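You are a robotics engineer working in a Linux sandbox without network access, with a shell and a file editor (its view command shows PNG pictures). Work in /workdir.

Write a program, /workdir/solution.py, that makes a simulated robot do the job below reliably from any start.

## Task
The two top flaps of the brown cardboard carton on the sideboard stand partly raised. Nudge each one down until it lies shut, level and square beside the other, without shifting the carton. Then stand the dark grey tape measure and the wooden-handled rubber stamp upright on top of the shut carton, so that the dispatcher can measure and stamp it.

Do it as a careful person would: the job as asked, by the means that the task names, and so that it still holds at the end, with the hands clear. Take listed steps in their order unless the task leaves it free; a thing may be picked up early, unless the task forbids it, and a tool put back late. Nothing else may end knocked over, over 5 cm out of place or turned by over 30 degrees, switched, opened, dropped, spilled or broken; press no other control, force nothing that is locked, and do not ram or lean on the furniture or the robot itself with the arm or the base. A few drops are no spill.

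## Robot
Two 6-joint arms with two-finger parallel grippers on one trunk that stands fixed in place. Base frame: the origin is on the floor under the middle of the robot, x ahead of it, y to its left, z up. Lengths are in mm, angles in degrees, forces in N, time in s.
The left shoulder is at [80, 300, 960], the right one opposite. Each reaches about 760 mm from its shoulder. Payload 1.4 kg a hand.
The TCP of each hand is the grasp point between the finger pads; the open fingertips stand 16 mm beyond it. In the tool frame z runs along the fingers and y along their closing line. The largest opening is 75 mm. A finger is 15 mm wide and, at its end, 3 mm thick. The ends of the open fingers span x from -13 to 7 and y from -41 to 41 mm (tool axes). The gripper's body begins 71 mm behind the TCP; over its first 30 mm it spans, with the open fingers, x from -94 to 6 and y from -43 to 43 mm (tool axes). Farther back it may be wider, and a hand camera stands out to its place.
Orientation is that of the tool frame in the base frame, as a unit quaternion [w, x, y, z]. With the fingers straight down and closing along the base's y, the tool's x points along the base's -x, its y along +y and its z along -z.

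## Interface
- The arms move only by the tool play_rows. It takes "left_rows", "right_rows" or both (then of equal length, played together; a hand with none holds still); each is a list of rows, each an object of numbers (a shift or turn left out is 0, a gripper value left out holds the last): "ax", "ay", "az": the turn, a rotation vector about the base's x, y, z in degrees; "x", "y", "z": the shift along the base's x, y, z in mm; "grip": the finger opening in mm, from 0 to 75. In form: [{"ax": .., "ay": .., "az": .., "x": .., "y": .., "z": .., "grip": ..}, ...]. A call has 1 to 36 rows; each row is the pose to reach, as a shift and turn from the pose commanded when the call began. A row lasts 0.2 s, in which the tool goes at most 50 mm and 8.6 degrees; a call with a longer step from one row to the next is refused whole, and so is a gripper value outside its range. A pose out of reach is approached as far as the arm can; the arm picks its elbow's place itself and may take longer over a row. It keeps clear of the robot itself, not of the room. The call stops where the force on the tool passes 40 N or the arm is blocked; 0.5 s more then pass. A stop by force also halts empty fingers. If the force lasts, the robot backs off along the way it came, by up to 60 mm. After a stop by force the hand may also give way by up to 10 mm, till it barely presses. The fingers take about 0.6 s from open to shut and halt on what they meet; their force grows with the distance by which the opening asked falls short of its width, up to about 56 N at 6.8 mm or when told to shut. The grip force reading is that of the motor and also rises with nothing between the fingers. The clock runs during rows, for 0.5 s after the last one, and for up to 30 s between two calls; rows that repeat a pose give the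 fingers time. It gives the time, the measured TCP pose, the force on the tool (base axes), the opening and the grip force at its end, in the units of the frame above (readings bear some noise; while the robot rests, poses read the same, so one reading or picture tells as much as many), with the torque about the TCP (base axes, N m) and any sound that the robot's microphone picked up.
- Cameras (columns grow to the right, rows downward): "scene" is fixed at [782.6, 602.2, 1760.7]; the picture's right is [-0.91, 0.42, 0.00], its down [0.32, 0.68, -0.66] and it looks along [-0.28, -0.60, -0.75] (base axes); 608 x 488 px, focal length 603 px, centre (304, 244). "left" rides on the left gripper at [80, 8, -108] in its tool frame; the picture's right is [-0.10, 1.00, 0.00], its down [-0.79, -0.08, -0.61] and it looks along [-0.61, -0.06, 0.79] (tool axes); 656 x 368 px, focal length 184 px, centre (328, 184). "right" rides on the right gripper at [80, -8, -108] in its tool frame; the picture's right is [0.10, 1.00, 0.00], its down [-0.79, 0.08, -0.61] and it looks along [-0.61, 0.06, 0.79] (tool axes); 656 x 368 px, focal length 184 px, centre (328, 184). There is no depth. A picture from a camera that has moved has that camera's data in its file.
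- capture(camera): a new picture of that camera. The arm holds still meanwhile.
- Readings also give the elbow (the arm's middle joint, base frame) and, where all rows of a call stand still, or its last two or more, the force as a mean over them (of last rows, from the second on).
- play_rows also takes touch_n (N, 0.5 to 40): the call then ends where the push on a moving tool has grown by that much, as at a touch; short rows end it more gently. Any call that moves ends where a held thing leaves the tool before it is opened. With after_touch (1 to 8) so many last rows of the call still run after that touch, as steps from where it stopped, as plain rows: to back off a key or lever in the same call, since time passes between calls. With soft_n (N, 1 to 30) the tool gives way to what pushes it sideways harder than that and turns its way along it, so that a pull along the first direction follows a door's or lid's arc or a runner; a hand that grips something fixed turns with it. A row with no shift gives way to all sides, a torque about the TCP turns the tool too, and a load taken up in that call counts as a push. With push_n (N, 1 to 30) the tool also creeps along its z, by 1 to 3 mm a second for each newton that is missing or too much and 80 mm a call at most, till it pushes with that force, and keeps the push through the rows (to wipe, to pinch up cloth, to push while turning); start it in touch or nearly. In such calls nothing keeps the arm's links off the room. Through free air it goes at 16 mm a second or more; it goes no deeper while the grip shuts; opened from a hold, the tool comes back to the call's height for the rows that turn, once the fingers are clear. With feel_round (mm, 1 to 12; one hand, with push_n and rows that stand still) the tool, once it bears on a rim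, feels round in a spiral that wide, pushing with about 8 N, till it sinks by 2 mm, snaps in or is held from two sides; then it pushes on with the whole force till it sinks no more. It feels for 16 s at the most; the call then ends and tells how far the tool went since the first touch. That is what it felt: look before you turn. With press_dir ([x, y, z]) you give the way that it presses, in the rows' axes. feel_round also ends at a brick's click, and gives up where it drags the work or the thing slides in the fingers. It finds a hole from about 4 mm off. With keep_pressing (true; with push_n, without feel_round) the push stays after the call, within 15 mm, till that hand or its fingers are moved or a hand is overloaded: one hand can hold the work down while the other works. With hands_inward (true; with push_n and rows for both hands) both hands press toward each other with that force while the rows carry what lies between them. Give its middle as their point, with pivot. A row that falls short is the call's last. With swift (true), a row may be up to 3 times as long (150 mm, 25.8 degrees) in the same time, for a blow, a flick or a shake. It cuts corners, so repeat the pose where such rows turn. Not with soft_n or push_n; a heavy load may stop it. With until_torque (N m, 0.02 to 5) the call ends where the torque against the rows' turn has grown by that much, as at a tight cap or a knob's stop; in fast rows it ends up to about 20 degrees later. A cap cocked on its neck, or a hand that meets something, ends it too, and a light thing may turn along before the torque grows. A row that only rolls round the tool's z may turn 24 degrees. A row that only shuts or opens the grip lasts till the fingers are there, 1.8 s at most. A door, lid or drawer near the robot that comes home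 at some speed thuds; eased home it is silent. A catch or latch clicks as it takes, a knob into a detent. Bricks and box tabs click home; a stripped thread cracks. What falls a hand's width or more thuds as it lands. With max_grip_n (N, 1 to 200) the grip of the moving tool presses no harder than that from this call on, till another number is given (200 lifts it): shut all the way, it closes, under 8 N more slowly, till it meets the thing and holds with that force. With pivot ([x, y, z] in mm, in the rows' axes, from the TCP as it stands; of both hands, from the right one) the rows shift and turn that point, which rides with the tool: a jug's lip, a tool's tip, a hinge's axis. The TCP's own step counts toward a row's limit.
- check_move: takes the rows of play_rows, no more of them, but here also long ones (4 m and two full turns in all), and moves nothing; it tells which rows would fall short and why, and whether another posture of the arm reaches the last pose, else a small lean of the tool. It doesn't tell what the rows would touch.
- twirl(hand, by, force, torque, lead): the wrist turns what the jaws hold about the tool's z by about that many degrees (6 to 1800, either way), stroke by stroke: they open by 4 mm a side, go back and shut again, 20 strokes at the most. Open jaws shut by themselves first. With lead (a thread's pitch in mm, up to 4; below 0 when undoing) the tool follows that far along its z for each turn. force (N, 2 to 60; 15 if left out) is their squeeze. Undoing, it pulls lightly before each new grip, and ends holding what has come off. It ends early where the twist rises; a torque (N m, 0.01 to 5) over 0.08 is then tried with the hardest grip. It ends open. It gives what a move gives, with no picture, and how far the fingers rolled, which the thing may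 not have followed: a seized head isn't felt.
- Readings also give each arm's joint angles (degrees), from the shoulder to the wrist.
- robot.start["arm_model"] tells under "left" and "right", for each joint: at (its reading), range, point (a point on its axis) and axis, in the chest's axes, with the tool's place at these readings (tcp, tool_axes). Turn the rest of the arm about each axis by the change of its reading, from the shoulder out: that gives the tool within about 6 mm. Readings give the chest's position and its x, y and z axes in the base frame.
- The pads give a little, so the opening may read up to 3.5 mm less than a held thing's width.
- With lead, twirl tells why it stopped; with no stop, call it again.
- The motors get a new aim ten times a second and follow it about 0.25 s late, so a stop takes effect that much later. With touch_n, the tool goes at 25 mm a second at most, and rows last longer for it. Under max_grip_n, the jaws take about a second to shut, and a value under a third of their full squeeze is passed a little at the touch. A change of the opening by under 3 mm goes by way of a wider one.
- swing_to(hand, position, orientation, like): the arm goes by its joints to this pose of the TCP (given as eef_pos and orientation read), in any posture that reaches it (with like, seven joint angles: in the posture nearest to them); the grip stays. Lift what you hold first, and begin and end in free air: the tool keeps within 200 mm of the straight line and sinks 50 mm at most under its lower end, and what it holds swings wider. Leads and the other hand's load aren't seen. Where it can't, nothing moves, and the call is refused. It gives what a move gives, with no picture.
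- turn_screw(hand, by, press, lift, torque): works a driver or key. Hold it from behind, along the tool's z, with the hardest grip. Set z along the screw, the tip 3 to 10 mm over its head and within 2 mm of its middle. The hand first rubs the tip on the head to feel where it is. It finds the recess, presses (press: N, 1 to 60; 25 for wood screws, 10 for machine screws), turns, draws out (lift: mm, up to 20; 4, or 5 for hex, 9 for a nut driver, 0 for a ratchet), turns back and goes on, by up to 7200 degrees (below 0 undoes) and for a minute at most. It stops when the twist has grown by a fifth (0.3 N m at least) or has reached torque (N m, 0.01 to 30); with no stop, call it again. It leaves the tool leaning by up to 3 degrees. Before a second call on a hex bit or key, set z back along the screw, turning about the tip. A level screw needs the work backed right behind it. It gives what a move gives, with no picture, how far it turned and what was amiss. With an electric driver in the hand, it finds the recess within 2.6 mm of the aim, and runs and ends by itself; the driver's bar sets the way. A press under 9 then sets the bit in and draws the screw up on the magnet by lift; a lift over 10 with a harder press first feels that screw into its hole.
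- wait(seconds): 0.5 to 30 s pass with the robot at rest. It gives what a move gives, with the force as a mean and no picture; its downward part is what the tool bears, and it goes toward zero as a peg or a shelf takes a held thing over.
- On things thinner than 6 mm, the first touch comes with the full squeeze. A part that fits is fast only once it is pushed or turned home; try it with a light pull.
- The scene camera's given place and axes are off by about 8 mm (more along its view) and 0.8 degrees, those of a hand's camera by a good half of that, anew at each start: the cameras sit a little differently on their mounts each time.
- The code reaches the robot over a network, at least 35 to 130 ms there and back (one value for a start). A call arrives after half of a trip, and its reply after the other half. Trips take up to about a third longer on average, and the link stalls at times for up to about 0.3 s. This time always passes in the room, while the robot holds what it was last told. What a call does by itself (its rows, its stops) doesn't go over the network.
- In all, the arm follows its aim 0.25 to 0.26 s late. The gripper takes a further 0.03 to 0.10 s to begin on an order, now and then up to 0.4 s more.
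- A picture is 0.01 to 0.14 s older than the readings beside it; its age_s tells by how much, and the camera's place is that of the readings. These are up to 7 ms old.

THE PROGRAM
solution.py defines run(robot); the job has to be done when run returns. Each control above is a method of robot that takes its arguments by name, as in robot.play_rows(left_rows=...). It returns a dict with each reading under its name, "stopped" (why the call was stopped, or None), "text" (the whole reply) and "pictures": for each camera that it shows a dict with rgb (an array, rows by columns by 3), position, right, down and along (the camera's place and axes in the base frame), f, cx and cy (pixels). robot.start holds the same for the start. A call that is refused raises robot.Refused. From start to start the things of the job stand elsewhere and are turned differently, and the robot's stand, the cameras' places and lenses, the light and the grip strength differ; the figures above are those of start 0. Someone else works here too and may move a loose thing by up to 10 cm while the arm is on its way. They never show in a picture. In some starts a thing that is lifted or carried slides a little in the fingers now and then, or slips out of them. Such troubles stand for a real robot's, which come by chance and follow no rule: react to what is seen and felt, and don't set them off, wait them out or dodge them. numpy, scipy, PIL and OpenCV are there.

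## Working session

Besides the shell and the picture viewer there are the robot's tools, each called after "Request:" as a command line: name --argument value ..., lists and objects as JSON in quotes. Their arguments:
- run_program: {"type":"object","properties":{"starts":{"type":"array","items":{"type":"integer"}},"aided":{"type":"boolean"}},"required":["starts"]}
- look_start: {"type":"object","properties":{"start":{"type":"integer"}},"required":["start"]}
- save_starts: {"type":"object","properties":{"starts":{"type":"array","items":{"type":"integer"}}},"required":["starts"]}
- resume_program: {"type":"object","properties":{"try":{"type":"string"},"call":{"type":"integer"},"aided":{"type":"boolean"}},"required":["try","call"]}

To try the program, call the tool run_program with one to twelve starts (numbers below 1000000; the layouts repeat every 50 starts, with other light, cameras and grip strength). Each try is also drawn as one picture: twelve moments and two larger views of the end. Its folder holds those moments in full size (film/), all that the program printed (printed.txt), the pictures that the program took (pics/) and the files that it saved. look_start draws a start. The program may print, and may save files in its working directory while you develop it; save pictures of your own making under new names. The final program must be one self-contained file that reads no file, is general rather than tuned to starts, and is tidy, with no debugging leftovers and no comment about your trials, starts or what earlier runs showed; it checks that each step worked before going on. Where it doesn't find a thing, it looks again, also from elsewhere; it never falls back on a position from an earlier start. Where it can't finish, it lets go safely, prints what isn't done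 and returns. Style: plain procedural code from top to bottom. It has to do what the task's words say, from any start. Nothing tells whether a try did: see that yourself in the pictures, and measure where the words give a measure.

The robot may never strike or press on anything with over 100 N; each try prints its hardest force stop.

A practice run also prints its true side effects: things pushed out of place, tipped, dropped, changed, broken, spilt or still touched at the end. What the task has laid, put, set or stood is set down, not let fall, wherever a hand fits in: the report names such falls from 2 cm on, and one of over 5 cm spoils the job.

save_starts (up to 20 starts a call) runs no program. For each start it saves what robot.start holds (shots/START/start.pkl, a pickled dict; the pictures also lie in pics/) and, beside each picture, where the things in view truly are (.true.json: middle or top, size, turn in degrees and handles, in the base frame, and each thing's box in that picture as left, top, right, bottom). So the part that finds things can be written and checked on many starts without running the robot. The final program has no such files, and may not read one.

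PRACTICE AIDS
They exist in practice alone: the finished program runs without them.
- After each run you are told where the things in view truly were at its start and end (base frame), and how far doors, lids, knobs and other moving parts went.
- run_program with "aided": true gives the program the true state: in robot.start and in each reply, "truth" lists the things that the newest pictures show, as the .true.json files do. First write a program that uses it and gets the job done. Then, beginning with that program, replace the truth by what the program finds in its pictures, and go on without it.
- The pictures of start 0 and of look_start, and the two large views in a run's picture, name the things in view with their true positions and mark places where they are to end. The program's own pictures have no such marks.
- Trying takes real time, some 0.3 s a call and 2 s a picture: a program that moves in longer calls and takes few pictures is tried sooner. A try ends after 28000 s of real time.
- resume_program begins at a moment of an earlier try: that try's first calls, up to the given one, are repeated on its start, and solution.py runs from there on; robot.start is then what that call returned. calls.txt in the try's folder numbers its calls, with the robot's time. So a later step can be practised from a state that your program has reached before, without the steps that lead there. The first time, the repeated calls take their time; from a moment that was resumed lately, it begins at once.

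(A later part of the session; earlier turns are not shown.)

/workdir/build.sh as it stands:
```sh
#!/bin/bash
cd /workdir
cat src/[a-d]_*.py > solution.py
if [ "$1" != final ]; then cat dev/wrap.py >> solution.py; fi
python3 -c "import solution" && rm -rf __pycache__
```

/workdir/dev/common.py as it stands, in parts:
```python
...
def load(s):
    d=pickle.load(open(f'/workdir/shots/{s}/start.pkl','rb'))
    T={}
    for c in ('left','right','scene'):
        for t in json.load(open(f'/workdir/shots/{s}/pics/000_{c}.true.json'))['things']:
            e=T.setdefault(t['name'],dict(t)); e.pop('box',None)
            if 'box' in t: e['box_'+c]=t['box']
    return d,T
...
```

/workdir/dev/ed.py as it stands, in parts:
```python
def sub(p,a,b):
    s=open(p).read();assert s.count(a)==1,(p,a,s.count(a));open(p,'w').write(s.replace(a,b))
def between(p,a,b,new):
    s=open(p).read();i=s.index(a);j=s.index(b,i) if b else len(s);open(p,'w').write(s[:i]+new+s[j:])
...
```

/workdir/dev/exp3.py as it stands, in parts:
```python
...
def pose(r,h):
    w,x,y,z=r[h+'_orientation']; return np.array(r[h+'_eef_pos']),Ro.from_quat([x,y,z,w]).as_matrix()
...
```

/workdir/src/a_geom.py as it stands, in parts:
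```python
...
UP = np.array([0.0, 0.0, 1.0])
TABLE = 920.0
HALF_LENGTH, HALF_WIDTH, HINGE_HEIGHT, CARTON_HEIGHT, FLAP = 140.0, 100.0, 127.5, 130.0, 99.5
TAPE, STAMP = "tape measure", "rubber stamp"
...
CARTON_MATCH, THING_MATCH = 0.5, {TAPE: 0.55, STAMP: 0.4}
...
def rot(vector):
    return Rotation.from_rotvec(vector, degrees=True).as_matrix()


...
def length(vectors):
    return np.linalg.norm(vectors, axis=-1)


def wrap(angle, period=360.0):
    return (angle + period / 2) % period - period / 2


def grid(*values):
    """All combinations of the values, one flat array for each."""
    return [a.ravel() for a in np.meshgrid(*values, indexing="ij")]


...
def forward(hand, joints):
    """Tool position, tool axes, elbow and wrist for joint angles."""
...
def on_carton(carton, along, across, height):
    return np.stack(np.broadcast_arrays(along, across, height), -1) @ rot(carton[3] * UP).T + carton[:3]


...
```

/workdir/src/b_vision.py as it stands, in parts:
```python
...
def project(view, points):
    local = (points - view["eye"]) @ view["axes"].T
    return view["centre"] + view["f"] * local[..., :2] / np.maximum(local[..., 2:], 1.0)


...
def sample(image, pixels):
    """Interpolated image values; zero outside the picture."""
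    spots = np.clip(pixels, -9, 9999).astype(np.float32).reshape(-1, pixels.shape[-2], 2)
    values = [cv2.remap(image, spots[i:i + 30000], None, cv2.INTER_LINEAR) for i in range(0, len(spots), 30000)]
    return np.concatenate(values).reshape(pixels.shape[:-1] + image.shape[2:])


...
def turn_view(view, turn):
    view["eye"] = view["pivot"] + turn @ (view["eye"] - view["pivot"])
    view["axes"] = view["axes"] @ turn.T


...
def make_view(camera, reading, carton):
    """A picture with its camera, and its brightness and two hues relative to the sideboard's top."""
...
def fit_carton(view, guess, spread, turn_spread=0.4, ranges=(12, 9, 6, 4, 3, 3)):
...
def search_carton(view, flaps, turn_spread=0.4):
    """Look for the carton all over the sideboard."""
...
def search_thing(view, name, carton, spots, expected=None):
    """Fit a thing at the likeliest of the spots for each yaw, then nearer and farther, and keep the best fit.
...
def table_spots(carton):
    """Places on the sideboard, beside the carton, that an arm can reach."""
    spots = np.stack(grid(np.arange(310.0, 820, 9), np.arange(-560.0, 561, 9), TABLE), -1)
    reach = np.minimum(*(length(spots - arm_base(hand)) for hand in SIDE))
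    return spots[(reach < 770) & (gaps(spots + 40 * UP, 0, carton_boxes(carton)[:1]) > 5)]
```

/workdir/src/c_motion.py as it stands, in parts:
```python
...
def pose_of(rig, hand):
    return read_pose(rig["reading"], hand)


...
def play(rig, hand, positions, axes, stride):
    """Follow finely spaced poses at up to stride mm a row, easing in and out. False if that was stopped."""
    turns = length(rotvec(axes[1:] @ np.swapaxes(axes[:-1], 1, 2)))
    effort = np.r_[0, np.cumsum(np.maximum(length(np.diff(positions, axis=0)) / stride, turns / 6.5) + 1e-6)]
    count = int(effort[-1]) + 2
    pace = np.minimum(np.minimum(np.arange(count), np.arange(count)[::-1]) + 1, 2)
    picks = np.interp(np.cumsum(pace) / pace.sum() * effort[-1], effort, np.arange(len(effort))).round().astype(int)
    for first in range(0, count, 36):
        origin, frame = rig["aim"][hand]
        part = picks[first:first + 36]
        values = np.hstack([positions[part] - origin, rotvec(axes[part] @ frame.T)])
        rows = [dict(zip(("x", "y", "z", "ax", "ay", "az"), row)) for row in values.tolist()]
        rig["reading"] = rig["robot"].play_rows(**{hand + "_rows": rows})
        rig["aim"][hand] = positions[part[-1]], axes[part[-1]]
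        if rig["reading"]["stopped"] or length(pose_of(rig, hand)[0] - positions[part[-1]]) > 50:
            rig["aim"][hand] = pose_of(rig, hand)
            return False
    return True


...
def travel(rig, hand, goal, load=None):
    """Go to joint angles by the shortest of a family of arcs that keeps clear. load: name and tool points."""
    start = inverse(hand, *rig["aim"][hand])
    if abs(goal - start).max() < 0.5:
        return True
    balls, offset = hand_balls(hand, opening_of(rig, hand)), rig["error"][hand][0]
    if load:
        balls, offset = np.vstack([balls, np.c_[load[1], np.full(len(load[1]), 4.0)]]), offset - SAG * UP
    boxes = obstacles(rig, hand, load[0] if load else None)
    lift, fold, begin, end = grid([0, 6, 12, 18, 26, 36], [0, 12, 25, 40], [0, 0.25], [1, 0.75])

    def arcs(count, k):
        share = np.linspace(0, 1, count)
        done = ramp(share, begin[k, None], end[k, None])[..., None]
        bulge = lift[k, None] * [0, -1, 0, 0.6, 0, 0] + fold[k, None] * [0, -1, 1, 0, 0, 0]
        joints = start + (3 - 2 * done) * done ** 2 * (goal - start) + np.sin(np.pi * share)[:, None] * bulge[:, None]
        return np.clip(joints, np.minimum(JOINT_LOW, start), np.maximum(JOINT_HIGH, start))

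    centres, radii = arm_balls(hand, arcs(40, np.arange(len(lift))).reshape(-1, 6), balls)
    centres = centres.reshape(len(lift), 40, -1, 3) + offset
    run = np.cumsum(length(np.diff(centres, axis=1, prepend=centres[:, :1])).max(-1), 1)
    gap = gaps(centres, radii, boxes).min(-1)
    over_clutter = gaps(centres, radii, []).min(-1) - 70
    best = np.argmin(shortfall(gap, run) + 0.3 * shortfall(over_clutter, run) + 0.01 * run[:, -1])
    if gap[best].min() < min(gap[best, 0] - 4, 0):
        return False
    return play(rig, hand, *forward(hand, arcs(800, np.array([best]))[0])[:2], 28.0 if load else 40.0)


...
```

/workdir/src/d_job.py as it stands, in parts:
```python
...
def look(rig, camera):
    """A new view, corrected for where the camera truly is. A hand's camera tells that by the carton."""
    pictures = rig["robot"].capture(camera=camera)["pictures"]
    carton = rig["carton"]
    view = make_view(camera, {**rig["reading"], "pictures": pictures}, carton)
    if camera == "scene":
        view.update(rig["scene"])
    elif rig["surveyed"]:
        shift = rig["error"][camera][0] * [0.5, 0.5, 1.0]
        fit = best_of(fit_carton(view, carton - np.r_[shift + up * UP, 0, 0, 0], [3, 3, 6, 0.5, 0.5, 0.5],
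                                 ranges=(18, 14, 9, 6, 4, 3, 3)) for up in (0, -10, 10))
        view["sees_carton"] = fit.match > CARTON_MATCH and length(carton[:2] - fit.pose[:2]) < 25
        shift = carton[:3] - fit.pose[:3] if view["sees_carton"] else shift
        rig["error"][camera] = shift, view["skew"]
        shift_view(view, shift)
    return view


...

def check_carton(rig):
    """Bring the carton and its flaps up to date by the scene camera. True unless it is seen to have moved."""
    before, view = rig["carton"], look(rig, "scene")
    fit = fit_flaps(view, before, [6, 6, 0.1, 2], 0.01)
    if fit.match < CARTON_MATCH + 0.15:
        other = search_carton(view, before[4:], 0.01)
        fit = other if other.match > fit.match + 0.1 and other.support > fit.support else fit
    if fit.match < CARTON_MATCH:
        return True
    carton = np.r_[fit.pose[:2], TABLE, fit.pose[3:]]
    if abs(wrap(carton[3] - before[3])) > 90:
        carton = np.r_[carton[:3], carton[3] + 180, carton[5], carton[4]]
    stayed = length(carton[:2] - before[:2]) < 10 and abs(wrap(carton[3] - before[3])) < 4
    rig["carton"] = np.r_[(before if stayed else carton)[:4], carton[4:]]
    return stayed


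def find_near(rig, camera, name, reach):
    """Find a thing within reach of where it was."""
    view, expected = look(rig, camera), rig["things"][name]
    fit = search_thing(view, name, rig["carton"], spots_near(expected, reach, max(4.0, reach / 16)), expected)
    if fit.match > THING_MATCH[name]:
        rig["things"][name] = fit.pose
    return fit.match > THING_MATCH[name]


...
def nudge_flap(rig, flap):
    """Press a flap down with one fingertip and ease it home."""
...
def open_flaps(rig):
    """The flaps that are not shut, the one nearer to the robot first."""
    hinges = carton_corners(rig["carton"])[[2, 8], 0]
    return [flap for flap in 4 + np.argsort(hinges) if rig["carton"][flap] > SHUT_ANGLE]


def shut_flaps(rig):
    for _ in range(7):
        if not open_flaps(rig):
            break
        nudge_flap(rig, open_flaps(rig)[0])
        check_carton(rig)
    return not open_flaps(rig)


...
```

```bash
cd /workdir && cat dev/wrap.py dev/ed.py dev/sum.py dev/lg.sh dev/t12.py dev/lib.py dev/common.py dev/data.py dev/grid.py; ls runs | tail -30; ls shots | wc -l
```

```text
# ================= development logging (not part of the final program)
import time as _time, traceback as _tb, pickle as _pk
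np.set_printoptions(precision=1, suppress=True, linewidth=200)
_S = {"depth": 0, "n": 0, "truth": {}, "log": None, "clock": 0, "npic": 0}
def _w(*a):
    _S["log"].write("[%3d %5.1f] " % (_S["n"], _S["clock"]) + "  " * _S["depth"] + " ".join(str(x) for x in a) + "\n"); _S["log"].flush()
def _short(r):
    if isinstance(r, dict):
        return "{" + " ".join(f"{k}={_short(v)}" for k, v in r.items() if k not in ("rgb", "free", "colour", "axes", "centre", "f", "pivot", "eye", "robot", "reading")) + "}"
    if isinstance(r, np.ndarray):
        if r.shape == (3, 3): return "R" + str(rotvec(r)) if np.trace(r) > 2.5 else "A(h%.0f t%.0f r%.0f)" % (np.degrees(np.arctan2(r[1, 2], r[0, 2])), np.degrees(np.arccos(-r[2, 2])), np.degrees(np.arctan2(r[2,1],-r[2,0])))
        return str(r) if r.size <= 8 else "arr" + str(r.shape)
    if isinstance(r, (tuple, list)): return "(" + ", ".join(_short(x) for x in r[:6]) + ")"
    if isinstance(r, (float, np.floating)): return "%.2f" % r
    return str(r)
class _Robot:
    def __init__(s, r): s.r = r; s.start = r.start; s.Refused = r.Refused; s.note(r.start)
    def note(s, out):
        for t in out.get("truth") or []:
            _S["truth"][t["name"]] = t
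        _S["clock"] = out.get("clock", _S["clock"])
    def __getattr__(s, name):
        f = getattr(s.r, name)
        def g(**k):
            out = f(**k); _S["n"] += 1; s.note(out)
            if name == "play_rows":
                for h in SIDE:
                    if h + "_rows" in k:
                        _w(".", h[0], len(k[h + "_rows"]), "->", np.array(out[h + "_eef_pos"]), _short(read_pose(out, h)[1]), "F", np.array(out[h + "_contact_force"]), "T", out[h+"_ft_torque"], "o", out[h + "_opening"], "g", out[h + "_gripper_force"], ("STOP " + str(out["stopped"])) if out["stopped"] else "", [l for l in out["text"].splitlines() if "sound" in l.lower() or "hear" in l.lower()] or "")
                _S["last"] = out
            elif name == "capture":
                _S["npic"] += 1
                _w("capture", k, "pic", _S["npic"])
                _pk.dump({"camera": k["camera"], "reading": {**_S.get("last", s.start), "pictures": out["pictures"]}, "truth": dict(_S["truth"]), "rig": {a: b for a, b in _S.get("rig", {}).items() if a not in ("robot", "reading")}}, open("cap%03d.pkl" % _S["npic"], "wb"))
            return out
        return g
def _truth():
    T = _S["truth"]; o = []
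    for n in ("untaped carton", TAPE, STAMP):
        if n in T: o.append("%s %s y%.0f t%s" % (n.split()[-1], np.array(T[n]["centre"]), T[n].get("yaw", 0), T[n].get("tilt")))
    o += [str(T[n].get("now")) for n in T if "flap" in n]
    return " | ".join(o)
def _logged(name, state):
    f = globals()[name]
    def g(*a, **k):
        rig = a[0] if isinstance(a[0], dict) and "aim" in a[0] else None
        if rig: _S["rig"] = rig
        _w(name, *[_short(x) for x in a[1:]]); _S["depth"] += 1; t = _time.process_time()
        try: r = f(*a, **k)
        finally: _S["depth"] -= 1
        if name == "look" and a[1] in SIDE: _w("error", _short(rig["error"][a[1]]))
        _w(name, "=>", _short(r), "cpu %.1f" % (_time.process_time() - t))
        if state and rig:
            _w("   BELIEF", _short(rig["carton"]), _short(rig["things"]))
            if _S["truth"]: _w("   TRUTH ", _truth())
        return r
    globals()[name] = g
for _n in "survey check_carton find_near find_anew let_go check_hold".split():
    if _n in globals(): _logged(_n, True)
for _n in "search_thing search_carton fit_flaps plan_nudge nudge_flap plan_grasp approach set_down turn_in_place carry_to_carton stand_on_carton lower_to_rest park travel trim move_fingers raise_hand move_thing look".split():
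    if _n in globals(): _logged(_n, False)
_run = run
def run(robot):
    _S["log"] = open("log.txt", "w"); _S["truth"] = {}; _S["n"] = 0; _S["npic"] = 0
    try: _run(_Robot(robot))
    except Exception:
        _w(_tb.format_exc()); print(_tb.format_exc()[-600:])
    print("clock %.0f calls %d" % (_S["clock"], _S["n"]))
def sub(p,a,b):
    s=open(p).read();assert s.count(a)==1,(p,a,s.count(a));open(p,'w').write(s.replace(a,b))
def between(p,a,b,new):
    s=open(p).read();i=s.index(a);j=s.index(b,i) if b else len(s);open(p,'w').write(s[:i]+new+s[j:])
A,B,C,D=['/workdir/src/'+n for n in('a_geom.py','b_vision.py','c_motion.py','d_job.py')]
import sys,re,glob,numpy as np
# compact trace: plans, grips, and every change of the true state
for d in sys.argv[1:]:
    out=[];last={}
    for l in open(d+'/log.txt'):
        m=re.match(r'\[\s*(\d+)\s+[\d.]+\]\s*(.*)',l)
        if not m: out.append(l.strip());continue
        n,t=m.groups()
        if t.startswith('TRUTH'):
            for k,v,y,ti in re.findall(r'(\w+) \[([^\]]*)\] y(-?\d+) t(\w+)',t):
                v=np.array(v.split()+[y,ti],float)
                if k in last and abs(v-last[k]).max()>1.5: out.append(f"<{k[:2]}@{n} {' '.join('%d'%x for x in v-last[k])}>")
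                if k not in last or abs(v-last[k]).max()>1.5: last[k]=v
        elif t.startswith('approach =>'):
            m=re.search(r'hand=(\w).* t(\d+) .*opening=(\d+).*direct=(\w)',t); out.append('A:'+('/'.join(m.groups()) if m else 'None'))
        elif t.startswith('search_thing =>'): out.append(re.search(r'(\.\d+), [-\d.]+\) cpu',t).group(1))
        elif t.startswith('move_fingers =>'): out.append('g%.0f'%float(t.split()[2]))
        elif 'STOP' in t: out.append(f'STOP@{n}:'+t.split('STOP')[1][:40])
        elif re.match(r'\w+ => (False|None)',t) and t.split()[0] not in('nudge_flap','let_go','stand_on_carton','park_all'): out.append(f'!{t.split()[0]}@{n}')
        elif t.startswith('nudge_flap') and '=>' not in t: out.append('F')
        elif t.startswith('find_anew') and '=>' not in t: out.append(f'ANEW@{n}')
        if 'sees_carton=False' in t: out.append(f'nc{n}')
        if 'heard' in t: out.append(f'*{n}')
    print(d.split('/')[-1],' '.join(out))
#!/bin/bash
# lg.sh dir from to
awk -v a=$2 -v b=$3 '{n=substr($0,2,3)+0} n>=a&&n<=b' /workdir/runs/$1/log.txt | grep -vE "BELIEF|=> True|search_thing [tr]|fit_flaps \[|find_near [lr]|plan_grasp [tr]|park [lr]|hold_of [lr]|grip [lr]|check_carton \{" | sed -E 's/ +/ /g; s/ T \[[^]]*\]//; s/ g [0-9.]+//; s/ cpu.*//; s/^\[ ?([0-9]+) [0-9.]+\]/\1/; s/\{.camera.: //' | cut -c1-170
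from data import *
import sys
ims=[]
for f in sys.argv[1:]:
    c=pickle.load(open('/workdir/runs/'+f.replace('_','_start').replace('/','/cap')+'.pkl','rb'))
    x=c['rig']['carton'];v=make_view(c['camera'],c['reading'],x);v.update(c['rig']['scene'])
    fit=fit_flaps(v,x,[6,6,.1,2],.01);print(fit)
    im=draw(v,'carton',fit.pose,3);u=(3*project(v,x[:3]+90*UP)).astype(int)
    ims.append(np.pad(im,((300,300),(300,300),(0,0)))[u[1]+20:u[1]+580,u[0]+70:u[0]+530])
cv2.imwrite('g.png',np.hstack(ims))
import glob as _g
for _f in sorted(_g.glob('/workdir/src/[a-d]_*.py')): exec(compile(open(_f).read(),_f,'exec'))
from common import load,loadpic
np.set_printoptions(precision=1,suppress=True,linewidth=170)
def draw(view,name,x,sc=1,im=None,col=(0,255,0)):
    if im is None: im=cv2.resize(view['rgb'][:,:,::-1],None,fx=sc,fy=sc,interpolation=cv2.INTER_CUBIC)
    if name=='carton': V=carton_corners(x);a,b,t=carton_outline(view,V)
    else: V=thing_points(name,x);a,b,t=thing_outline(view,name,V)
    for p in project(view,V[a]+t[:,None]*(V[b]-V[a])): cv2.circle(im,tuple(np.clip((p+.5)*sc-.5,-99,9999).round().astype(int).tolist()),0 if sc<2 else 1,col,-1)
    return im
import pickle, json, numpy as np, cv2, glob
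def load(s):
    d=pickle.load(open(f'/workdir/shots/{s}/start.pkl','rb'))
    T={}
    for c in ('left','right','scene'):
        for t in json.load(open(f'/workdir/shots/{s}/pics/000_{c}.true.json'))['things']:
            e=T.setdefault(t['name'],dict(t)); e.pop('box',None)
            if 'box' in t: e['box_'+c]=t['box']
    return d,T
def loadpic(f):
    j=json.load(open(f[:-4]+'.json')); j={k:(np.array(v) if isinstance(v,list) else v) for k,v in j.items()}
    j['rgb']=cv2.imread(f)[:,:,::-1].copy(); return j
def proj(c,P):
    d=np.asarray(P)-c['position']; z=d@c['along']
    return np.stack([c['cx']+c['f']*(d@c['right'])/z,c['cy']+c['f']*(d@c['down'])/z],-1)
import lib
from lib import *
import pickle,glob
def views(pat,n):
    out=[]
    for f in sorted(glob.glob('/workdir/runs/%s_*/cap*.pkl'%pat)):
        c=pickle.load(open(f,'rb'));h=c['camera']
        if h=='scene' or c['rig'].get('carton') is None or c['rig']['carton'][4:].max()>10:continue
        p,R=read_pose(c['reading'],h)
        if c['reading'][h+'_opening']<40: continue
        t=c['truth'][n];x=np.r_[t['centre'][:2],t['centre'][2]-(33 if n==TAPE else 39),t['yaw'],0,0]
        w=(x[:3]-p)@R
        if length(w)>170 or abs(w[1])>35:continue
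        v=make_view(h,c['reading'],c['rig']['carton'])
        out.append((f[14:-4].replace('start','').replace('cap',''),v,c['rig']['carton'],x,R))
    return out
import sys,cv2,numpy as np,os
cols=int(sys.argv[1]); sc=float(sys.argv[2]); fs=sys.argv[3:]
ims=[]
for f in fs:
    im=cv2.imread(f); im=cv2.resize(im,None,fx=sc,fy=sc,interpolation=cv2.INTER_AREA if sc<1 else cv2.INTER_CUBIC)
    cv2.putText(im,os.path.basename(f)[:-4],(3,14),0,0.45,(0,255,255),1); ims.append(im)
H=max(i.shape[0] for i in ims);W=max(i.shape[1] for i in ims)
out=np.zeros((H*((len(ims)+cols-1)//cols),W*cols,3),np.uint8)
for k,i in enumerate(ims): out[k//cols*H:k//cols*H+i.shape[0],k%cols*W:k%cols*W+i.shape[1]]=i
cv2.imwrite('/workdir/dev/g.png',out)
003_start0
004_start0
005_start2
006_start5
007_start0
007_start1
007_start10
007_start11
007_start12
007_start2
007_start3
007_start4
007_start6
007_start7
007_start8
007_start9
008_start13
008_start14
008_start15
008_start16
008_start17
008_start18
40
```

View /workdir/dev/g.png

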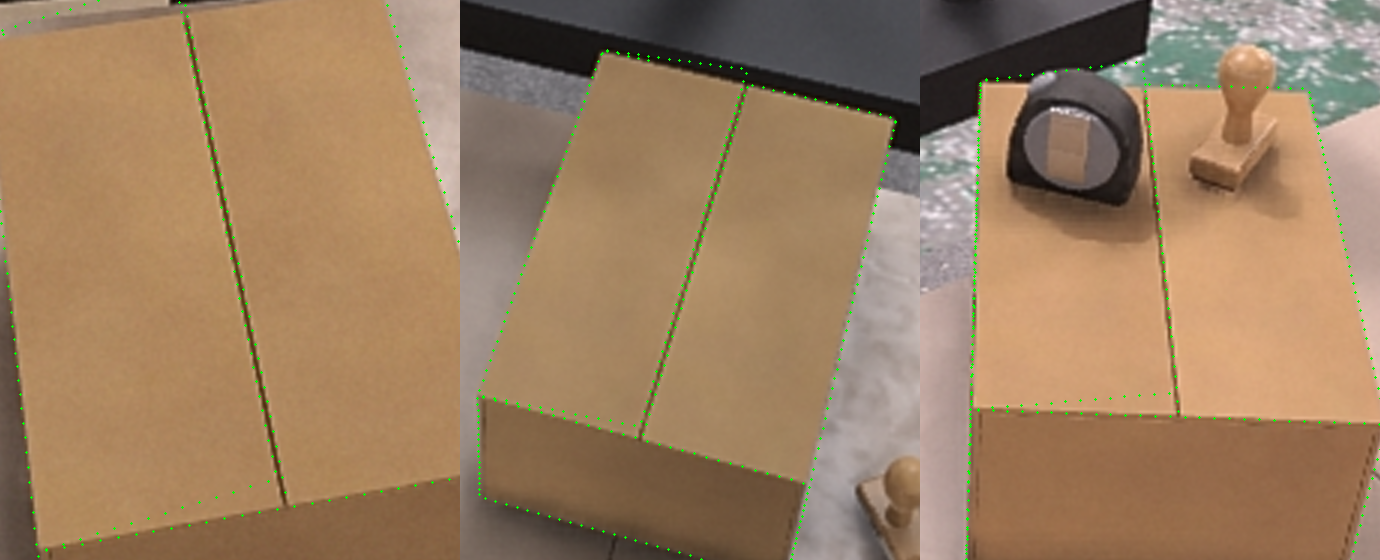

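```bash
cd /workdir/dev && cat > e.py <<'EOF'
from ed import *
between(B,'def fit_flaps(','def search_carton(','''def flap_angle(view, carton, flap):
    """The angle at which the flap's own colour fills its outline and ends there; nan where that doesn't show."""
    angles = np.arange(0.0, 71, 2)[:, None]
    side, slope = 1 if flap == 4 else -1, np.radians(angles)

    def pixels(along, out):
        return project(view, on_carton(carton, along, side * (HALF_WIDTH - out * np.cos(slope)),
                                       HINGE_HEIGHT + 1 + out * np.sin(slope)))

    face = pixels(*grid(np.arange(-120.0, 121, 20), np.arange(20.0, 90, 20)))
    own = np.median(sample(view["colour"], face), 1, keepdims=True)
    end, out = grid([-1, 1], np.arange(30.0, 95, 4))
    inside, outside = pixels(end * (HALF_LENGTH - 5), out), pixels(end * (HALF_LENGTH + 5), out)
    shown = sample(view["free"], inside) * sample(view["free"], outside) > 0.99
    within, beyond = (length(sample(view["colour"], spots) - own) for spots in (inside, outside))
    score = (shown * (beyond - within) / (beyond + within + 0.05)).mean(1)
    return angles[score.argmax(), 0] if score.max() > 0.15 else np.nan, score


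def fit_flaps(view, carton, spread, turn_spread=0.4):
    """Fit the carton, read its flaps' angles, and fit it again with these."""
    fit = fit_carton(view, carton, np.r_[spread, 2, 2], turn_spread)
    turned = dict(view)
    turn_view(turned, rot(fit.turn))
    angles = np.array([flap_angle(turned, fit.pose, flap)[0] for flap in (4, 5)])
    guess = np.r_[fit.pose[:4], np.where(np.isnan(angles), carton[4:], angles)]
    return fit_carton(view, guess, np.r_[spread, 0.3, 0.3], turn_spread)


''')
EOF
python3 e.py; cat > t13.py <<'EOF'
from data import *
import sys
for f in sorted(glob.glob('/workdir/runs/%s_*/cap*.pkl'%sys.argv[1])):
    c=pickle.load(open(f,'rb'))
    if c['camera']!='scene' or 'scene' not in c['rig'] : continue
    x=c['rig']['carton'];v=make_view(c['camera'],c['reading'],x);v.update(c['rig']['scene'])
    fit=fit_carton(v,x,[6,6,.1,2,2,2],.01)
    r=[flap_angle(v,fit.pose,k) for k in (4,5)]
    o=[]
    for a,s in r:
        i=s.argmax(); s2=s.copy(); s2[max(i-4,0):i+5]=-1
        o.append('%4.0f %.2f (%2d %.2f)'%(2*i,s.max(),2*s2.argmax(),s2.max()))
    print(f[14:-4].replace('start','').replace('cap',''),x[4:].round(),[c['truth'][n].get('now') for n in c['truth'] if 'flap' in n],*o,'%.2f'%fit.match)
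EOF
python3 t13.py 008
```

```text
008_13/003 [33. 33.] [34.8, 34.9]   30 0.38 (64 0.08)   32 0.83 (42 0.13) 0.81
008_13/005 [ 0. 33.] [-0.0, 34.7]    0 0.77 (10 0.15)   32 0.85 (42 0.23) 0.85
008_13/006 [ 0. 32.] [-0.0, 34.7]    0 0.63 (10 0.14)   30 0.40 (54 0.16) 0.83
008_13/008 [0. 0.] [-0.0, -0.0]    0 0.78 (10 0.11)    0 0.53 (10 0.29) 0.80
008_13/009 [ 3. 14.] [-0.0, -0.0]    0 0.50 (10 0.17)   22 0.20 (12 0.11) 0.76
008_13/011 [3. 0.] [-0.0, -0.0]    0 0.77 (10 0.10)    0 0.54 (10 0.29) 0.84
008_13/012 [ 5. 13.] [-0.0, -0.0]    0 0.46 (10 0.18)   26 0.20 (36 0.09) 0.76
008_13/014 [6. 0.] [-0.0, -0.0]    0 0.77 (10 0.13)    0 0.55 (10 0.31) 0.81
008_13/015 [ 3. 15.] [-0.0, -0.0]    0 0.48 (10 0.17)   24 0.21 (14 0.10) 0.76
008_13/017 [0. 0.] [-0.0, -0.0]    0 0.76 (10 0.10)    0 0.53 (10 0.27) 0.81
008_13/018 [ 4. 13.] [-0.0, -0.0]    0 0.45 (10 0.15)   22 0.21 (32 0.10) 0.77
008_13/020 [6. 0.] [-0.0, -0.0]    0 0.78 (10 0.14)    0 0.57 (10 0.34) 0.81
008_13/021 [ 3. 14.] [-0.0, -0.0]    0 0.49 (10 0.17)   20 0.21 (30 0.12) 0.76
008_13/023 [0. 0.] [-0.0, -0.0]    0 0.76 (10 0.11)    0 0.54 (10 0.27) 0.81
008_14/003 [33. 34.] [34.8, 34.9]   30 0.41 (20 0.10)   32 0.67 (22 0.12) 0.83
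008_14/005 [ 0. 34.] [-0.0, 34.7]    0 0.41 (10 0.04)   32 0.67 (22 0.10) 0.85
008_14/006 [-0. 33.] [-0.0, 34.7]    0 0.25 (46 0.01)   36 0.12 (64 0.04) 0.69
008_14/008 [0. 0.] [-0.0, -0.0]    0 0.52 (10 0.10)    0 0.47 (10 0.04) 0.84
008_14/023 [0. 0.] [-0.0, -0.0]   14 0.06 (34 0.04)    0 0.45 (10 0.04) 0.83
008_14/024 [0. 0.] [-0.0, -0.0]   14 0.07 (34 0.04)    0 0.48 (10 0.05) 0.83
008_14/025 [0. 0.] [-0.0, -0.0]   14 0.05 (34 0.03)    0 0.46 (46 0.05) 0.83
008_15/003 [33. 33.] [34.8, 34.9]   32 0.39 (68 0.11)   32 0.65 (22 0.06) 0.86
008_15/005 [ 0. 33.] [-0.0, 34.7]    0 0.61 (10 0.12)   32 0.65 (22 0.10) 0.88
008_15/006 [ 0. 33.] [-0.0, 34.7]    0 0.58 (10 0.09)   32 0.40 (22 0.06) 0.86
008_15/008 [0. 0.] [-0.0, -0.0]    0 0.68 (10 0.12)    0 0.62 (10 0.08) 0.89
008_15/019 [-0. -0.] [-0.0, -0.0]    2 0.29 (12 0.12)    0 0.49 (32 0.10) 0.86
008_15/020 [10. -0.] [-0.0, -0.0]    2 0.29 (12 0.13)    0 0.48 (32 0.11) 0.83
008_15/021 [10. -0.] [-0.0, -0.0]    2 0.29 (12 0.13)    0 0.50 (34 0.11) 0.83
008_16/003 [33. 33.] [34.8, 34.8]   32 0.82 (22 0.25)   28 0.39 (18 0.15) 0.82
008_16/005 [33.  0.] [-0.0, 34.8]   32 0.80 (42 0.23)    0 0.72 (58 0.02) 0.90
008_16/006 [32. -0.] [-0.0, 34.8]   30 0.44 (20 0.13)    0 0.78 (58 0.00) 0.83
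008_16/008 [0. 0.] [-0.0, -0.0]    0 0.86 (10 0.07)    0 0.80 (10 0.07) 0.85
008_16/009 [-0.  8.] [-0.0, -0.0]    0 0.26 (54 0.09)    0 0.22 (10 0.09) 0.77
008_16/011 [-0.  0.] [-0.0, -0.0]    0 0.86 (10 0.07)    0 0.80 (10 0.06) 0.85
008_16/012 [-0.  8.] [-0.0, -0.0]    0 0.28 (56 0.10)    0 0.23 (10 0.09) 0.76
008_16/014 [-0.  0.] [-0.0, -0.0]    0 0.86 (10 0.05)    0 0.80 (10 0.06) 0.85
008_16/015 [-0.  8.] [-0.0, -0.0]    0 0.29 (56 0.09)    0 0.22 (10 0.08) 0.78
008_16/017 [-0.  0.] [-0.0, -0.0]    0 0.86 (10 0.07)    0 0.80 (10 0.07) 0.86
008_16/028 [-0. -0.] [-0.0, -0.0]    0 0.82 (60 0.06)    0 0.65 (42 0.02) 0.85
008_16/029 [0. 0.] [-0.0, -0.0]    0 0.82 (60 0.05)    0 0.65 (44 0.03) 0.86
008_16/030 [0. 0.] [-0.0, -0.0]    0 0.82 (64 0.04)    0 0.66 (46 0.02) 0.86
008_17/003 [33. 33.] [34.8, 34.8]   30 0.39 (60 0.20)   32 0.77 (22 0.15) 0.76
008_17/005 [ 0. 34.] [-0.0, 34.7]    0 0.69 (34 0.10)   32 0.77 (22 0.11) 0.82
008_17/006 [ 0. 33.] [-0.0, 34.7]    0 0.68 (32 0.10)   28 0.33 (18 0.10) 0.79
008_17/008 [0. 0.] [-0.0, -0.0]    0 0.72 (10 0.13)    0 0.67 (40 0.08) 0.81
008_17/019 [-0.  0.] [-0.0, -0.0]    0 0.45 (10 0.17)    0 0.40 (40 0.07) 0.79
008_17/020 [ 0. -0.] [-0.0, -0.0]    0 0.45 (10 0.18)    0 0.40 (54 0.06) 0.83
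008_17/021 [ 0. -0.] [-0.0, -0.0]    0 0.44 (10 0.18)    0 0.39 (40 0.08) 0.82
008_18/003 [34. 33.] [34.8, 34.9]   32 0.38 (10 0.08)   32 0.68 (10 0.03) 0.89
008_18/005 [ 0. 33.] [-0.0, 34.7]    0 0.34 (18 0.03)   32 0.63 (10 0.03) 0.88
008_18/006 [-0. 32.] [-0.0, 34.7]   18 0.02 (28 0.01)   18 0.30 (30 0.05) 0.56
008_18/008 [-0.  0.] [-0.0, -0.0]    0 0.33 (24 0.05)    0 0.38 (10 0.04) 0.84
008_18/019 [-0. -0.] [-0.0, -0.0]   52 0.02 (26 0.02)    0 0.36 (58 0.02) 0.83
008_18/020 [-0. -0.] [-0.0, -0.0]   48 0.02 (26 0.02)    0 0.35 (22 0.04) 0.83
008_18/022 [-0. -0.] [-0.0, -0.0]   28 0.02 (52 0.02)    0 0.37 (52 0.02) 0.83
008_18/023 [-0. -0.] [-0.0, -0.0]   26 0.02 (48 0.02)    0 0.37 (46 0.04) 0.83
008_18/025 [-0. -0.] [-0.0, -0.0]   48 0.02 (30 0.02)    0 0.35 (60 0.03) 0.83
008_18/026 [-0. -0.] [-0.0, -0.0]   26 0.02 (52 0.02)    0 0.35 (42 0.03) 0.83
008_18/028 [-0. -0.] [-0.0, -0.0]   48 0.02 (28 0.02)    0 0.38 (44 0.03) 0.83
008_18/029 [-0. -0.] [-0.0, -0.0]   26 0.02 (48 0.02)    0 0.36 (42 0.03) 0.83
008_18/031 [-0. -0.] [-0.0, -0.0]   48 0.02 (26 0.02)    0 0.36 (42 0.03) 0.83
008_18/032 [-0. -0.] [-0.0, -0.0]   26 0.02 (52 0.02)    0 0.38 (44 0.03) 0.83
008_18/034 [-0. -0.] [-0.0, -0.0]   48 0.02 (26 0.02)    0 0.36 (62 0.03) 0.83
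008_18/035 [-0. -0.] [-0.0, -0.0]   48 0.02 (26 0.02)    0 0.36 (44 0.03) 0.83
008_18/037 [-0. -0.] [-0.0, -0.0]   48 0.02 (30 0.02)    0 0.35 (38 0.03) 0.83
008_18/038 [-0. -0.] [-0.0, -0.0]   48 0.02 (26 0.02)    0 0.34 (52 0.04) 0.83
008_18/039 [-0. -0.] [-0.0, -0.0]   52 0.02 (28 0.02)    0 0.39 (44 0.03) 0.83
008_18/040 [-0. -0.] [-0.0, -0.0]   48 0.02 (26 0.02)    0 0.36 (22 0.03) 0.83
008_18/041 [-0. -0.] [-0.0, -0.0]   52 0.02 (26 0.02)    0 0.36 (44 0.03) 0.83
```

```bash
cd /workdir/dev && python3 - <<'EOF'
import pickle,cv2,numpy as np
ims=[]
for f in ['008_start14/cap023','008_start18/cap019','008_start18/cap006','008_start13/cap009']:
    c=pickle.load(open('/workdir/runs/'+f+'.pkl','rb'));ims.append(c['reading']['pictures']['scene']['rgb'][:,:,::-1])
cv2.imwrite('g.png',np.vstack([np.hstack(ims[:2]),np.hstack(ims[2:])]))
EOF
```

```text
(no output)
```

View /workdir/dev/g.png

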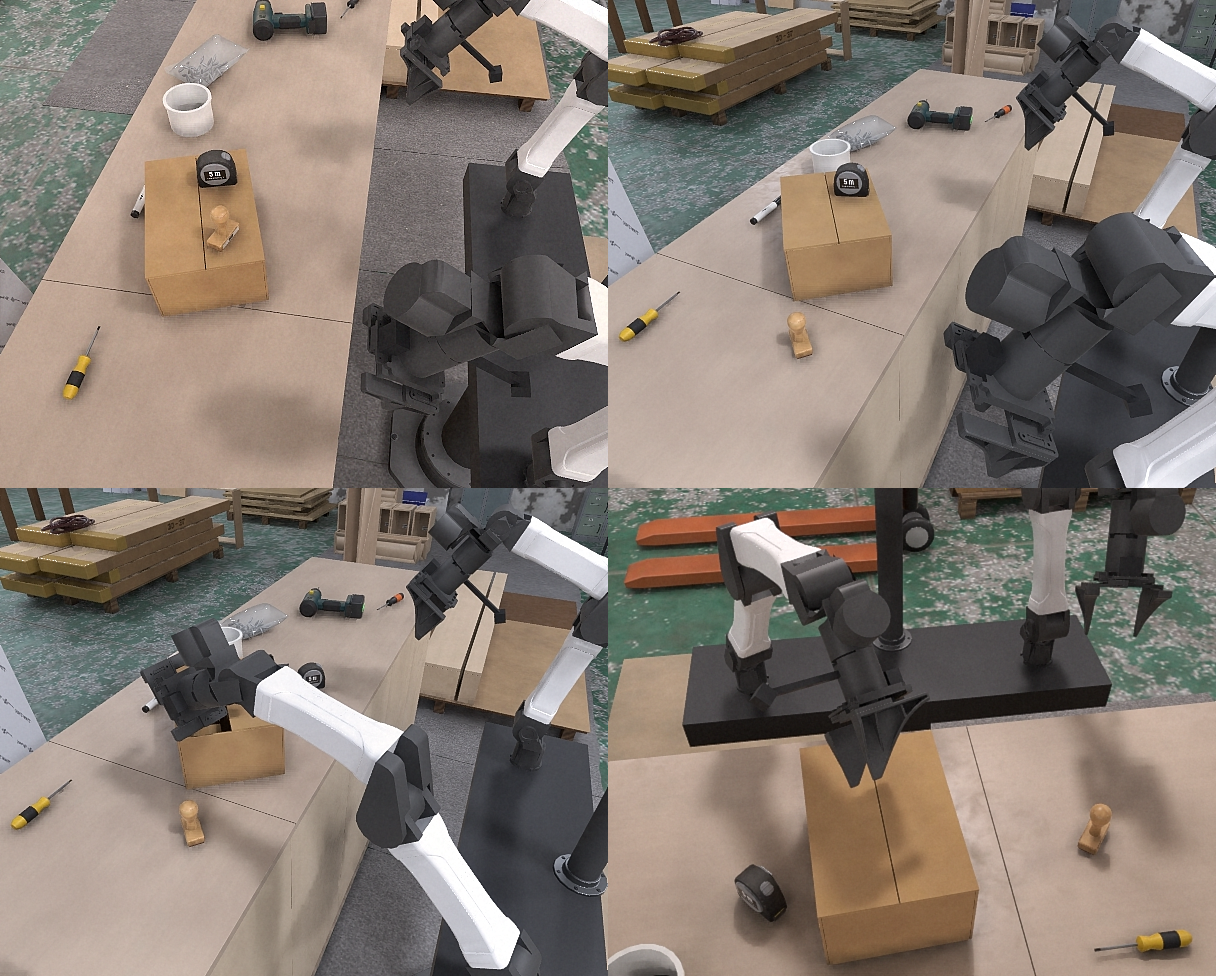

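```bash
cd /workdir/dev && cat > e.py <<'EOF'
from ed import *
sub(B,"if score.max() > 0.15 else np.nan, score","if score.max() > 0.25 else np.nan")
sub(B,"flap_angle(turned, fit.pose, flap)[0]","flap_angle(turned, fit.pose, flap)")
sub(D,'''        shift = rig["error"][camera][0] * [0.5, 0.5, 1.0]
''','''        shift = rig["error"][camera][0] * [0.5, 0.5, 0.8]
''')
sub(D,"length(carton[:2] - fit.pose[:2]) < 25","abs(carton[:3] - fit.pose[:3]).max() < 28")
between(D,'def check_carton(','def find_near(','''def check_carton(rig, flaps=False):
    """Bring the carton, and its flaps if asked, up to date by the scene camera. True unless it has moved."""
    before, view = rig["carton"], look(rig, "scene")
    if flaps:
        fit = fit_flaps(view, before, [6, 6, 0.1, 2], 0.01)
    else:
        fit = fit_carton(view, before, [6, 6, 0.1, 2, 1, 1], 0.01)
    if fit.match < CARTON_MATCH + 0.15:
        other = search_carton(view, before[4:], 0.01)
        fit = other if other.match > fit.match + 0.1 and other.support > fit.support else fit
    if fit.match < CARTON_MATCH:
        return True
    carton = np.r_[fit.pose[:2], TABLE, fit.pose[3:]]
    if abs(wrap(carton[3] - before[3])) > 90:
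        carton = np.r_[carton[:3], carton[3] + 180, carton[5], carton[4]]
    stayed = length(carton[:2] - before[:2]) < 10 and abs(wrap(carton[3] - before[3])) < 4
    rig["carton"] = np.r_[(before if stayed else carton)[:4], (carton if flaps else before)[4:]]
    return stayed


''')
sub(D,'''        nudge_flap(rig, open_flaps(rig)[0])
        check_carton(rig)''','''        nudge_flap(rig, open_flaps(rig)[0])
        check_carton(rig, flaps=True)''')
sub(D,'''    check_carton(rig)
    print(''','''    check_carton(rig, flaps=True)
    print(''')
EOF
python3 e.py; grep -n "approach =>" ../runs/008_start14/log.txt; cat t1.py; ./lg.sh 008_start18 20 26
```

```text
181:[ 37  64.4]   approach => {cost=59.52 hand=right heading=-73.32 height=53.00 opening=75.00 direct=False} cpu 1.7
283:[ 63  98.6]   approach => {cost=41.06 hand=right heading=4.84 height=53.00 opening=75.00 direct=True} cpu 2.4
394:[ 85 130.4]   approach => {cost=19.51 hand=left heading=1.96 height=59.00 opening=75.00 direct=True} cpu 3.4
from lib import *
import time,sys
q=np.array([20,30,60,40,120,50.]);p,R,_,_=forward('left',q);print(inverse('left',p,R))
for s in range(40):
    d,T=load(s);t0=time.time();v=make_view('scene',d,None)
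    x,r,m=search_carton(v,[30,30]);turn_view(v,rot(r));v['eye']=v['eye']+UP*(TABLE-x[2]);x[2]=TABLE
    c=T['untaped carton'];off=x[:2]-c['centre'][:2]
    o=str(s)
    for n in(TAPE,STAMP):
        t,sc=search_thing(v,n,x,table_spots(x))
        sp=table_spots(x);t2,sc2=search_thing(v,n,x,sp[length(sp-t[:3])>90])
        o+=f' | {np.r_[t[:2]-T[n]["centre"][:2]-off,t[2]-920,wrap(t[3]-T[n]["yaw"],180)]} {sc:.2f} ({sc2:.2f} {t2[:2].round()})'
    print(o,'%.1f'%(time.time()-t0))
20 capture 'scene'} pic 6
20 look => {}
20 fit_flaps => ([698. -19.8 920. 127.4 -0. 0. ], [-0. -0. 0.], 0.62, 68.55)
20 search_carton [-0. 32.4] 0.01
20 fit_flaps => ([701.2 -24.3 914.8 127.3 -0. 0. ], [-0. 0. 0.], 0.63, 70.87)
20 search_carton => ([701.2 -24.3 914.8 127.3 -0. 0. ], [-0. 0. 0.], 0.63, 70.87)
20 TRUTH carton [690. -19. 983.] y-53 t0 | measure [ 611. -308. 953.] y-138 t1 | stamp [608. 241. 959.] y-44 t0 | -0.0 | 34.7
20 look left
21 capture 'left'} pic 7
21 error ([-6.2 -8.5 45.5], R[ 3.6 5.7 -1.8])
21 look => {skew=R[ 3.6 5.7 -1.8] sees_carton=True}
22 . l 15 -> [ 676.8 101.5 1123. ] A(h-20 t77 r-95) F [ 0.3 -0.5 6.1] o 74.7 ['heard: thud']
23 . l 4 -> [ 667. 104.3 1122.6] A(h-17 t61 r-95) F [-5.8 2.6 -2.8] o 74.9 
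23 travel left [ 30. -30. 98. 75. 90. 0.]
24 . l 16 -> [ 234.4 405.3 1057.6] A(h43 t40 r10) F [ 0.1 -1.2 -1. ] o 75.0 
24 travel => False
24 park => False
24 nudge_flap => None
24 check_carton
24 look scene
25 capture 'scene'} pic 8
25 look => {}
25 fit_flaps => ([700. -19.3 920. 127.6 -0. -0. ], [-0. -0. 0.], 0.83, 184.43)
25 TRUTH carton [691. -19. 983.] y-53 t0 | measure [ 611. -308. 953.] y-138 t1 | stamp [608. 241. 959.] y-44 t0 | -0.0 | -0.0
25 stand_on_carton tape measure
25 approach tape measure
25 plan_grasp => {cost=37.28 hand=right heading=41.58 height=53.00 opening=75.00 direct=False}
25 travel left [ 30. -30. 98. 75. 90. 0.]
26 . l 3 -> [ 232.9 402.1 1116.6] A(h31 t37 r1) F [-0.2 -1.6 -3.8] o 75.0 
26 travel right [-14.9 32.8 56.1 58.7 126. -46.6]
```

```bash
cd /workdir/dev && cat > e.py <<'EOF'
from ed import *
sub(C,'''        rig["aim"][hand] = positions[part[-1]], axes[part[-1]]
        if rig["reading"]["stopped"] or length(pose_of(rig, hand)[0] - positions[part[-1]]) > 50:
            rig["aim"][hand] = pose_of(rig, hand)
            return False
''','''        stopped = rig["reading"]["stopped"]
        rig["aim"][hand] = pose_of(rig, hand) if stopped else (positions[part[-1]], axes[part[-1]])
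        if stopped or length(pose_of(rig, hand)[0] - positions[part[-1]]) > 50:
            return False
''')
sub(C,'''    return play(rig, hand, *forward(hand, arcs(800, np.array([best]))[0])[:2], 28.0 if load else 40.0)
''','''    arrived = play(rig, hand, *forward(hand, arcs(800, np.array([best]))[0])[:2], 28.0 if load else 40.0)
    if not arrived:
        rig["aim"][hand] = pose_of(rig, hand)
    return arrived
''')
sub('sum.py',r"r'hand=(\w).* t(\d+) .*opening=(\d+).*direct=(\w)'",r"r'hand=(\w).*opening=(\d+).*direct=(\w)'")
EOF
python3 e.py; cat > t1.py <<'EOF'
from lib import *
import time,sys
from multiprocessing import Pool
def one(s):
    d,T=load(s);t0=time.time();v=make_view('scene',d,None)
    f=search_carton(v,[30,30]);x=f.pose.copy();turn_view(v,rot(f.turn));v['eye']=v['eye']+UP*(TABLE-x[2]);x[2]=TABLE
    c=T['untaped carton'];off=x[:2]-c['centre'][:2]
    o=f'{s} {off} {wrap(x[3]-c["yaw"],90):.1f} {x[4:].round()} {f.match:.2f}'
    for n in(TAPE,STAMP):
        t,_,sc,_=search_thing(v,n,x,table_spots(x))
        o+=f' | {np.r_[t[:2]-T[n]["centre"][:2]-off,wrap(t[3]-T[n]["yaw"],180)].round()} {sc:.2f}'
    return o
cv2.setNumThreads(1)
with Pool(4) as p:
    for o in p.map(one,range(40)): print(o)
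EOF
nproc; OMP_NUM_THREADS=1 timeout 550 python3 t1.py; cd ..; ./build.sh
```

```text
2
0 [5.  4.2] -0.6 [32. 32.] 0.84 | [2. 9. 0.] 0.73 | [-1. -5. -0.] 0.81
1 [ 1.5 -0.7] 0.6 [34. 32.] 0.80 | [0. 1. 0.] 0.93 | [-2. -1. -0.] 0.73
2 [-7.7 -2.4] 0.6 [32. 32.] 0.84 | [ 3.  7. -1.] 0.73 | [  0. -11.  81.] 0.52
3 [-14.9 -11.1] 1.0 [32. 32.] 0.82 | [-1.  4.  0.] 0.74 | [  4. -18.  -6.] 0.74
4 [-6.4  2.5] 0.2 [32. 34.] 0.80 | [-1. -1.  1.] 0.86 | [ 0. -0. -0.] 0.90
5 [1.3 2.2] 0.3 [36. 34.] 0.66 | [2. 5. 2.] 0.74 | [-6. -4.  3.] 0.75
6 [ 0.3 -5.3] 0.3 [32. 32.] 0.84 | [-2.  5. -0.] 0.80 | [ 1. -6. -0.] 0.86
7 [10.   3.1] -0.5 [34. 32.] 0.80 | [-1. -0. -2.] 0.90 | [ 4. -6. -3.] 0.80
8 [ 11.2 -17.5] 1.1 [32. 32.] 0.87 | [10.  2.  7.] 0.80 | [ 0. -3.  2.] 0.90
9 [ -7.8 -22.2] 0.2 [34. 32.] 0.78 | [ 0. -2. -0.] 0.80 | [-4.  0.  0.] 0.89
10 [ 0.4 11.2] 0.0 [32. 32.] 0.77 | [-0.  1.  1.] 0.85 | [-8.  1.  7.] 0.78
11 [ 10.2 -11.9] 0.1 [34. 34.] 0.85 | [-5. -2. -3.] 0.88 | [23. -2.  1.] 0.81
12 [ -1.3 -17.9] 0.3 [32. 32.] 0.81 | [-1.  0.  0.] 0.82 | [-6.  3. -1.] 0.79
13 [ 8.5 13.9] -0.2 [32. 34.] 0.85 | [ 3.  2. -0.] 0.77 | [ 14. -10.  -0.] 0.87
14 [-0.5 14.2] 0.3 [32. 32.] 0.83 | [7. 4. 7.] 0.89 | [-1. -7.  2.] 0.89
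15 [ 5.  -4.6] -0.1 [34. 34.] 0.84 | [ 4. -3.  0.] 0.69 | [ 14. -17.  -2.] 0.60
16 [-2.1  4.5] -0.5 [32. 32.] 0.86 | [-5.  5. -8.] 0.81 | [-3. -0. -2.] 0.74
17 [5.4 3.8] 0.4 [32. 32.] 0.75 | [-1.  1.  0.] 0.84 | [14. -4. -1.] 0.70
18 [-7.1 13.9] 0.5 [34. 32.] 0.89 | [ 2. -1. -1.] 0.95 | [-10.  10.  -1.] 0.90
19 [ 7.2 -3.1] -0.2 [34. 32.] 0.85 | [ 1. -1. -0.] 0.82 | [  3. -10.  -2.] 0.82
20 [10.1 -8.3] -0.1 [34. 32.] 0.83 | [-4.  1.  1.] 0.94 | [ 1. -2. -1.] 0.87
21 [ 17.8 -11.7] 0.2 [32. 32.] 0.88 | [2. 3. 1.] 0.75 | [-4. -0. -1.] 0.82
22 [14.4  5.8] -0.1 [32. 34.] 0.83 | [1. 2. 4.] 0.86 | [-8. -2. -5.] 0.78
23 [-2.   3.7] 0.1 [34. 34.] 0.79 | [  6. -10.   1.] 0.69 | [  2. -14.  -3.] 0.57
24 [-7.8 -1.4] -0.9 [32. 32.] 0.85 | [-3. -0. -2.] 0.94 | [ 2. -2. -0.] 0.88
25 [  2.1 -19.4] 0.5 [32. 32.] 0.77 | [ 2.  4. -2.] 0.69 | [2. 1. 1.] 0.87
26 [-6.8  6. ] -0.2 [32. 32.] 0.81 | [-1.  2.  1.] 0.85 | [ 3. -4.  0.] 0.89
27 [4.  1.4] 0.1 [32. 32.] 0.82 | [-3.  0. -1.] 0.85 | [-2. -4. -1.] 0.78
28 [ 8.8 11.7] -0.1 [32. 32.] 0.83 | [-7.  1.  1.] 0.70 | [ 1.  1. -2.] 0.78
29 [  9.7 -10.8] 0.7 [32. 32.] 0.89 | [10. -6. -3.] 0.94 | [ 2. -5.  3.] 0.82
30 [22.8  5. ] -0.2 [33. 32.] 0.82 | [6. 5. 2.] 0.88 | [ 3. -2. -2.] 0.72
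31 [-7.  -5.1] 0.3 [32. 32.] 0.77 | [-1.  5. -1.] 0.81 | [ 0. -5.  4.] 0.79
32 [-11.8 -15.1] 0.5 [34. 34.] 0.82 | [2. 1. 2.] 0.83 | [ -7. -22.  -1.] 0.74
33 [-0.6 14.2] -0.5 [34. 34.] 0.83 | [-1.  2.  0.] 0.82 | [ 4.  1. -1.] 0.85
34 [-1.  13.6] -0.2 [32. 32.] 0.83 | [-1.  4. -1.] 0.77 | [-4.  3. -0.] 0.92
35 [24.4  3.4] -1.3 [32. 34.] 0.83 | [-9.  1. -3.] 0.76 | [10. -5.  1.] 0.62
36 [14.7  2.7] -0.2 [32. 32.] 0.84 | [1. 3. 0.] 0.77 | [  8. -13.   1.] 0.89
37 [4.3 5.1] 0.3 [34. 32.] 0.84 | [-0.  3. -1.] 0.80 | [ 2. -3. -0.] 0.92
38 [-19.   -1.3] 0.9 [30. 32.] 0.81 | [1. 0. 1.] 0.89 | [-7.  1. -1.] 0.88
39 [12.  -2.9] 0.2 [34. 34.] 0.85 | [ 0. -2.  4.] 0.90 | [13.  3.  1.] 0.90
```

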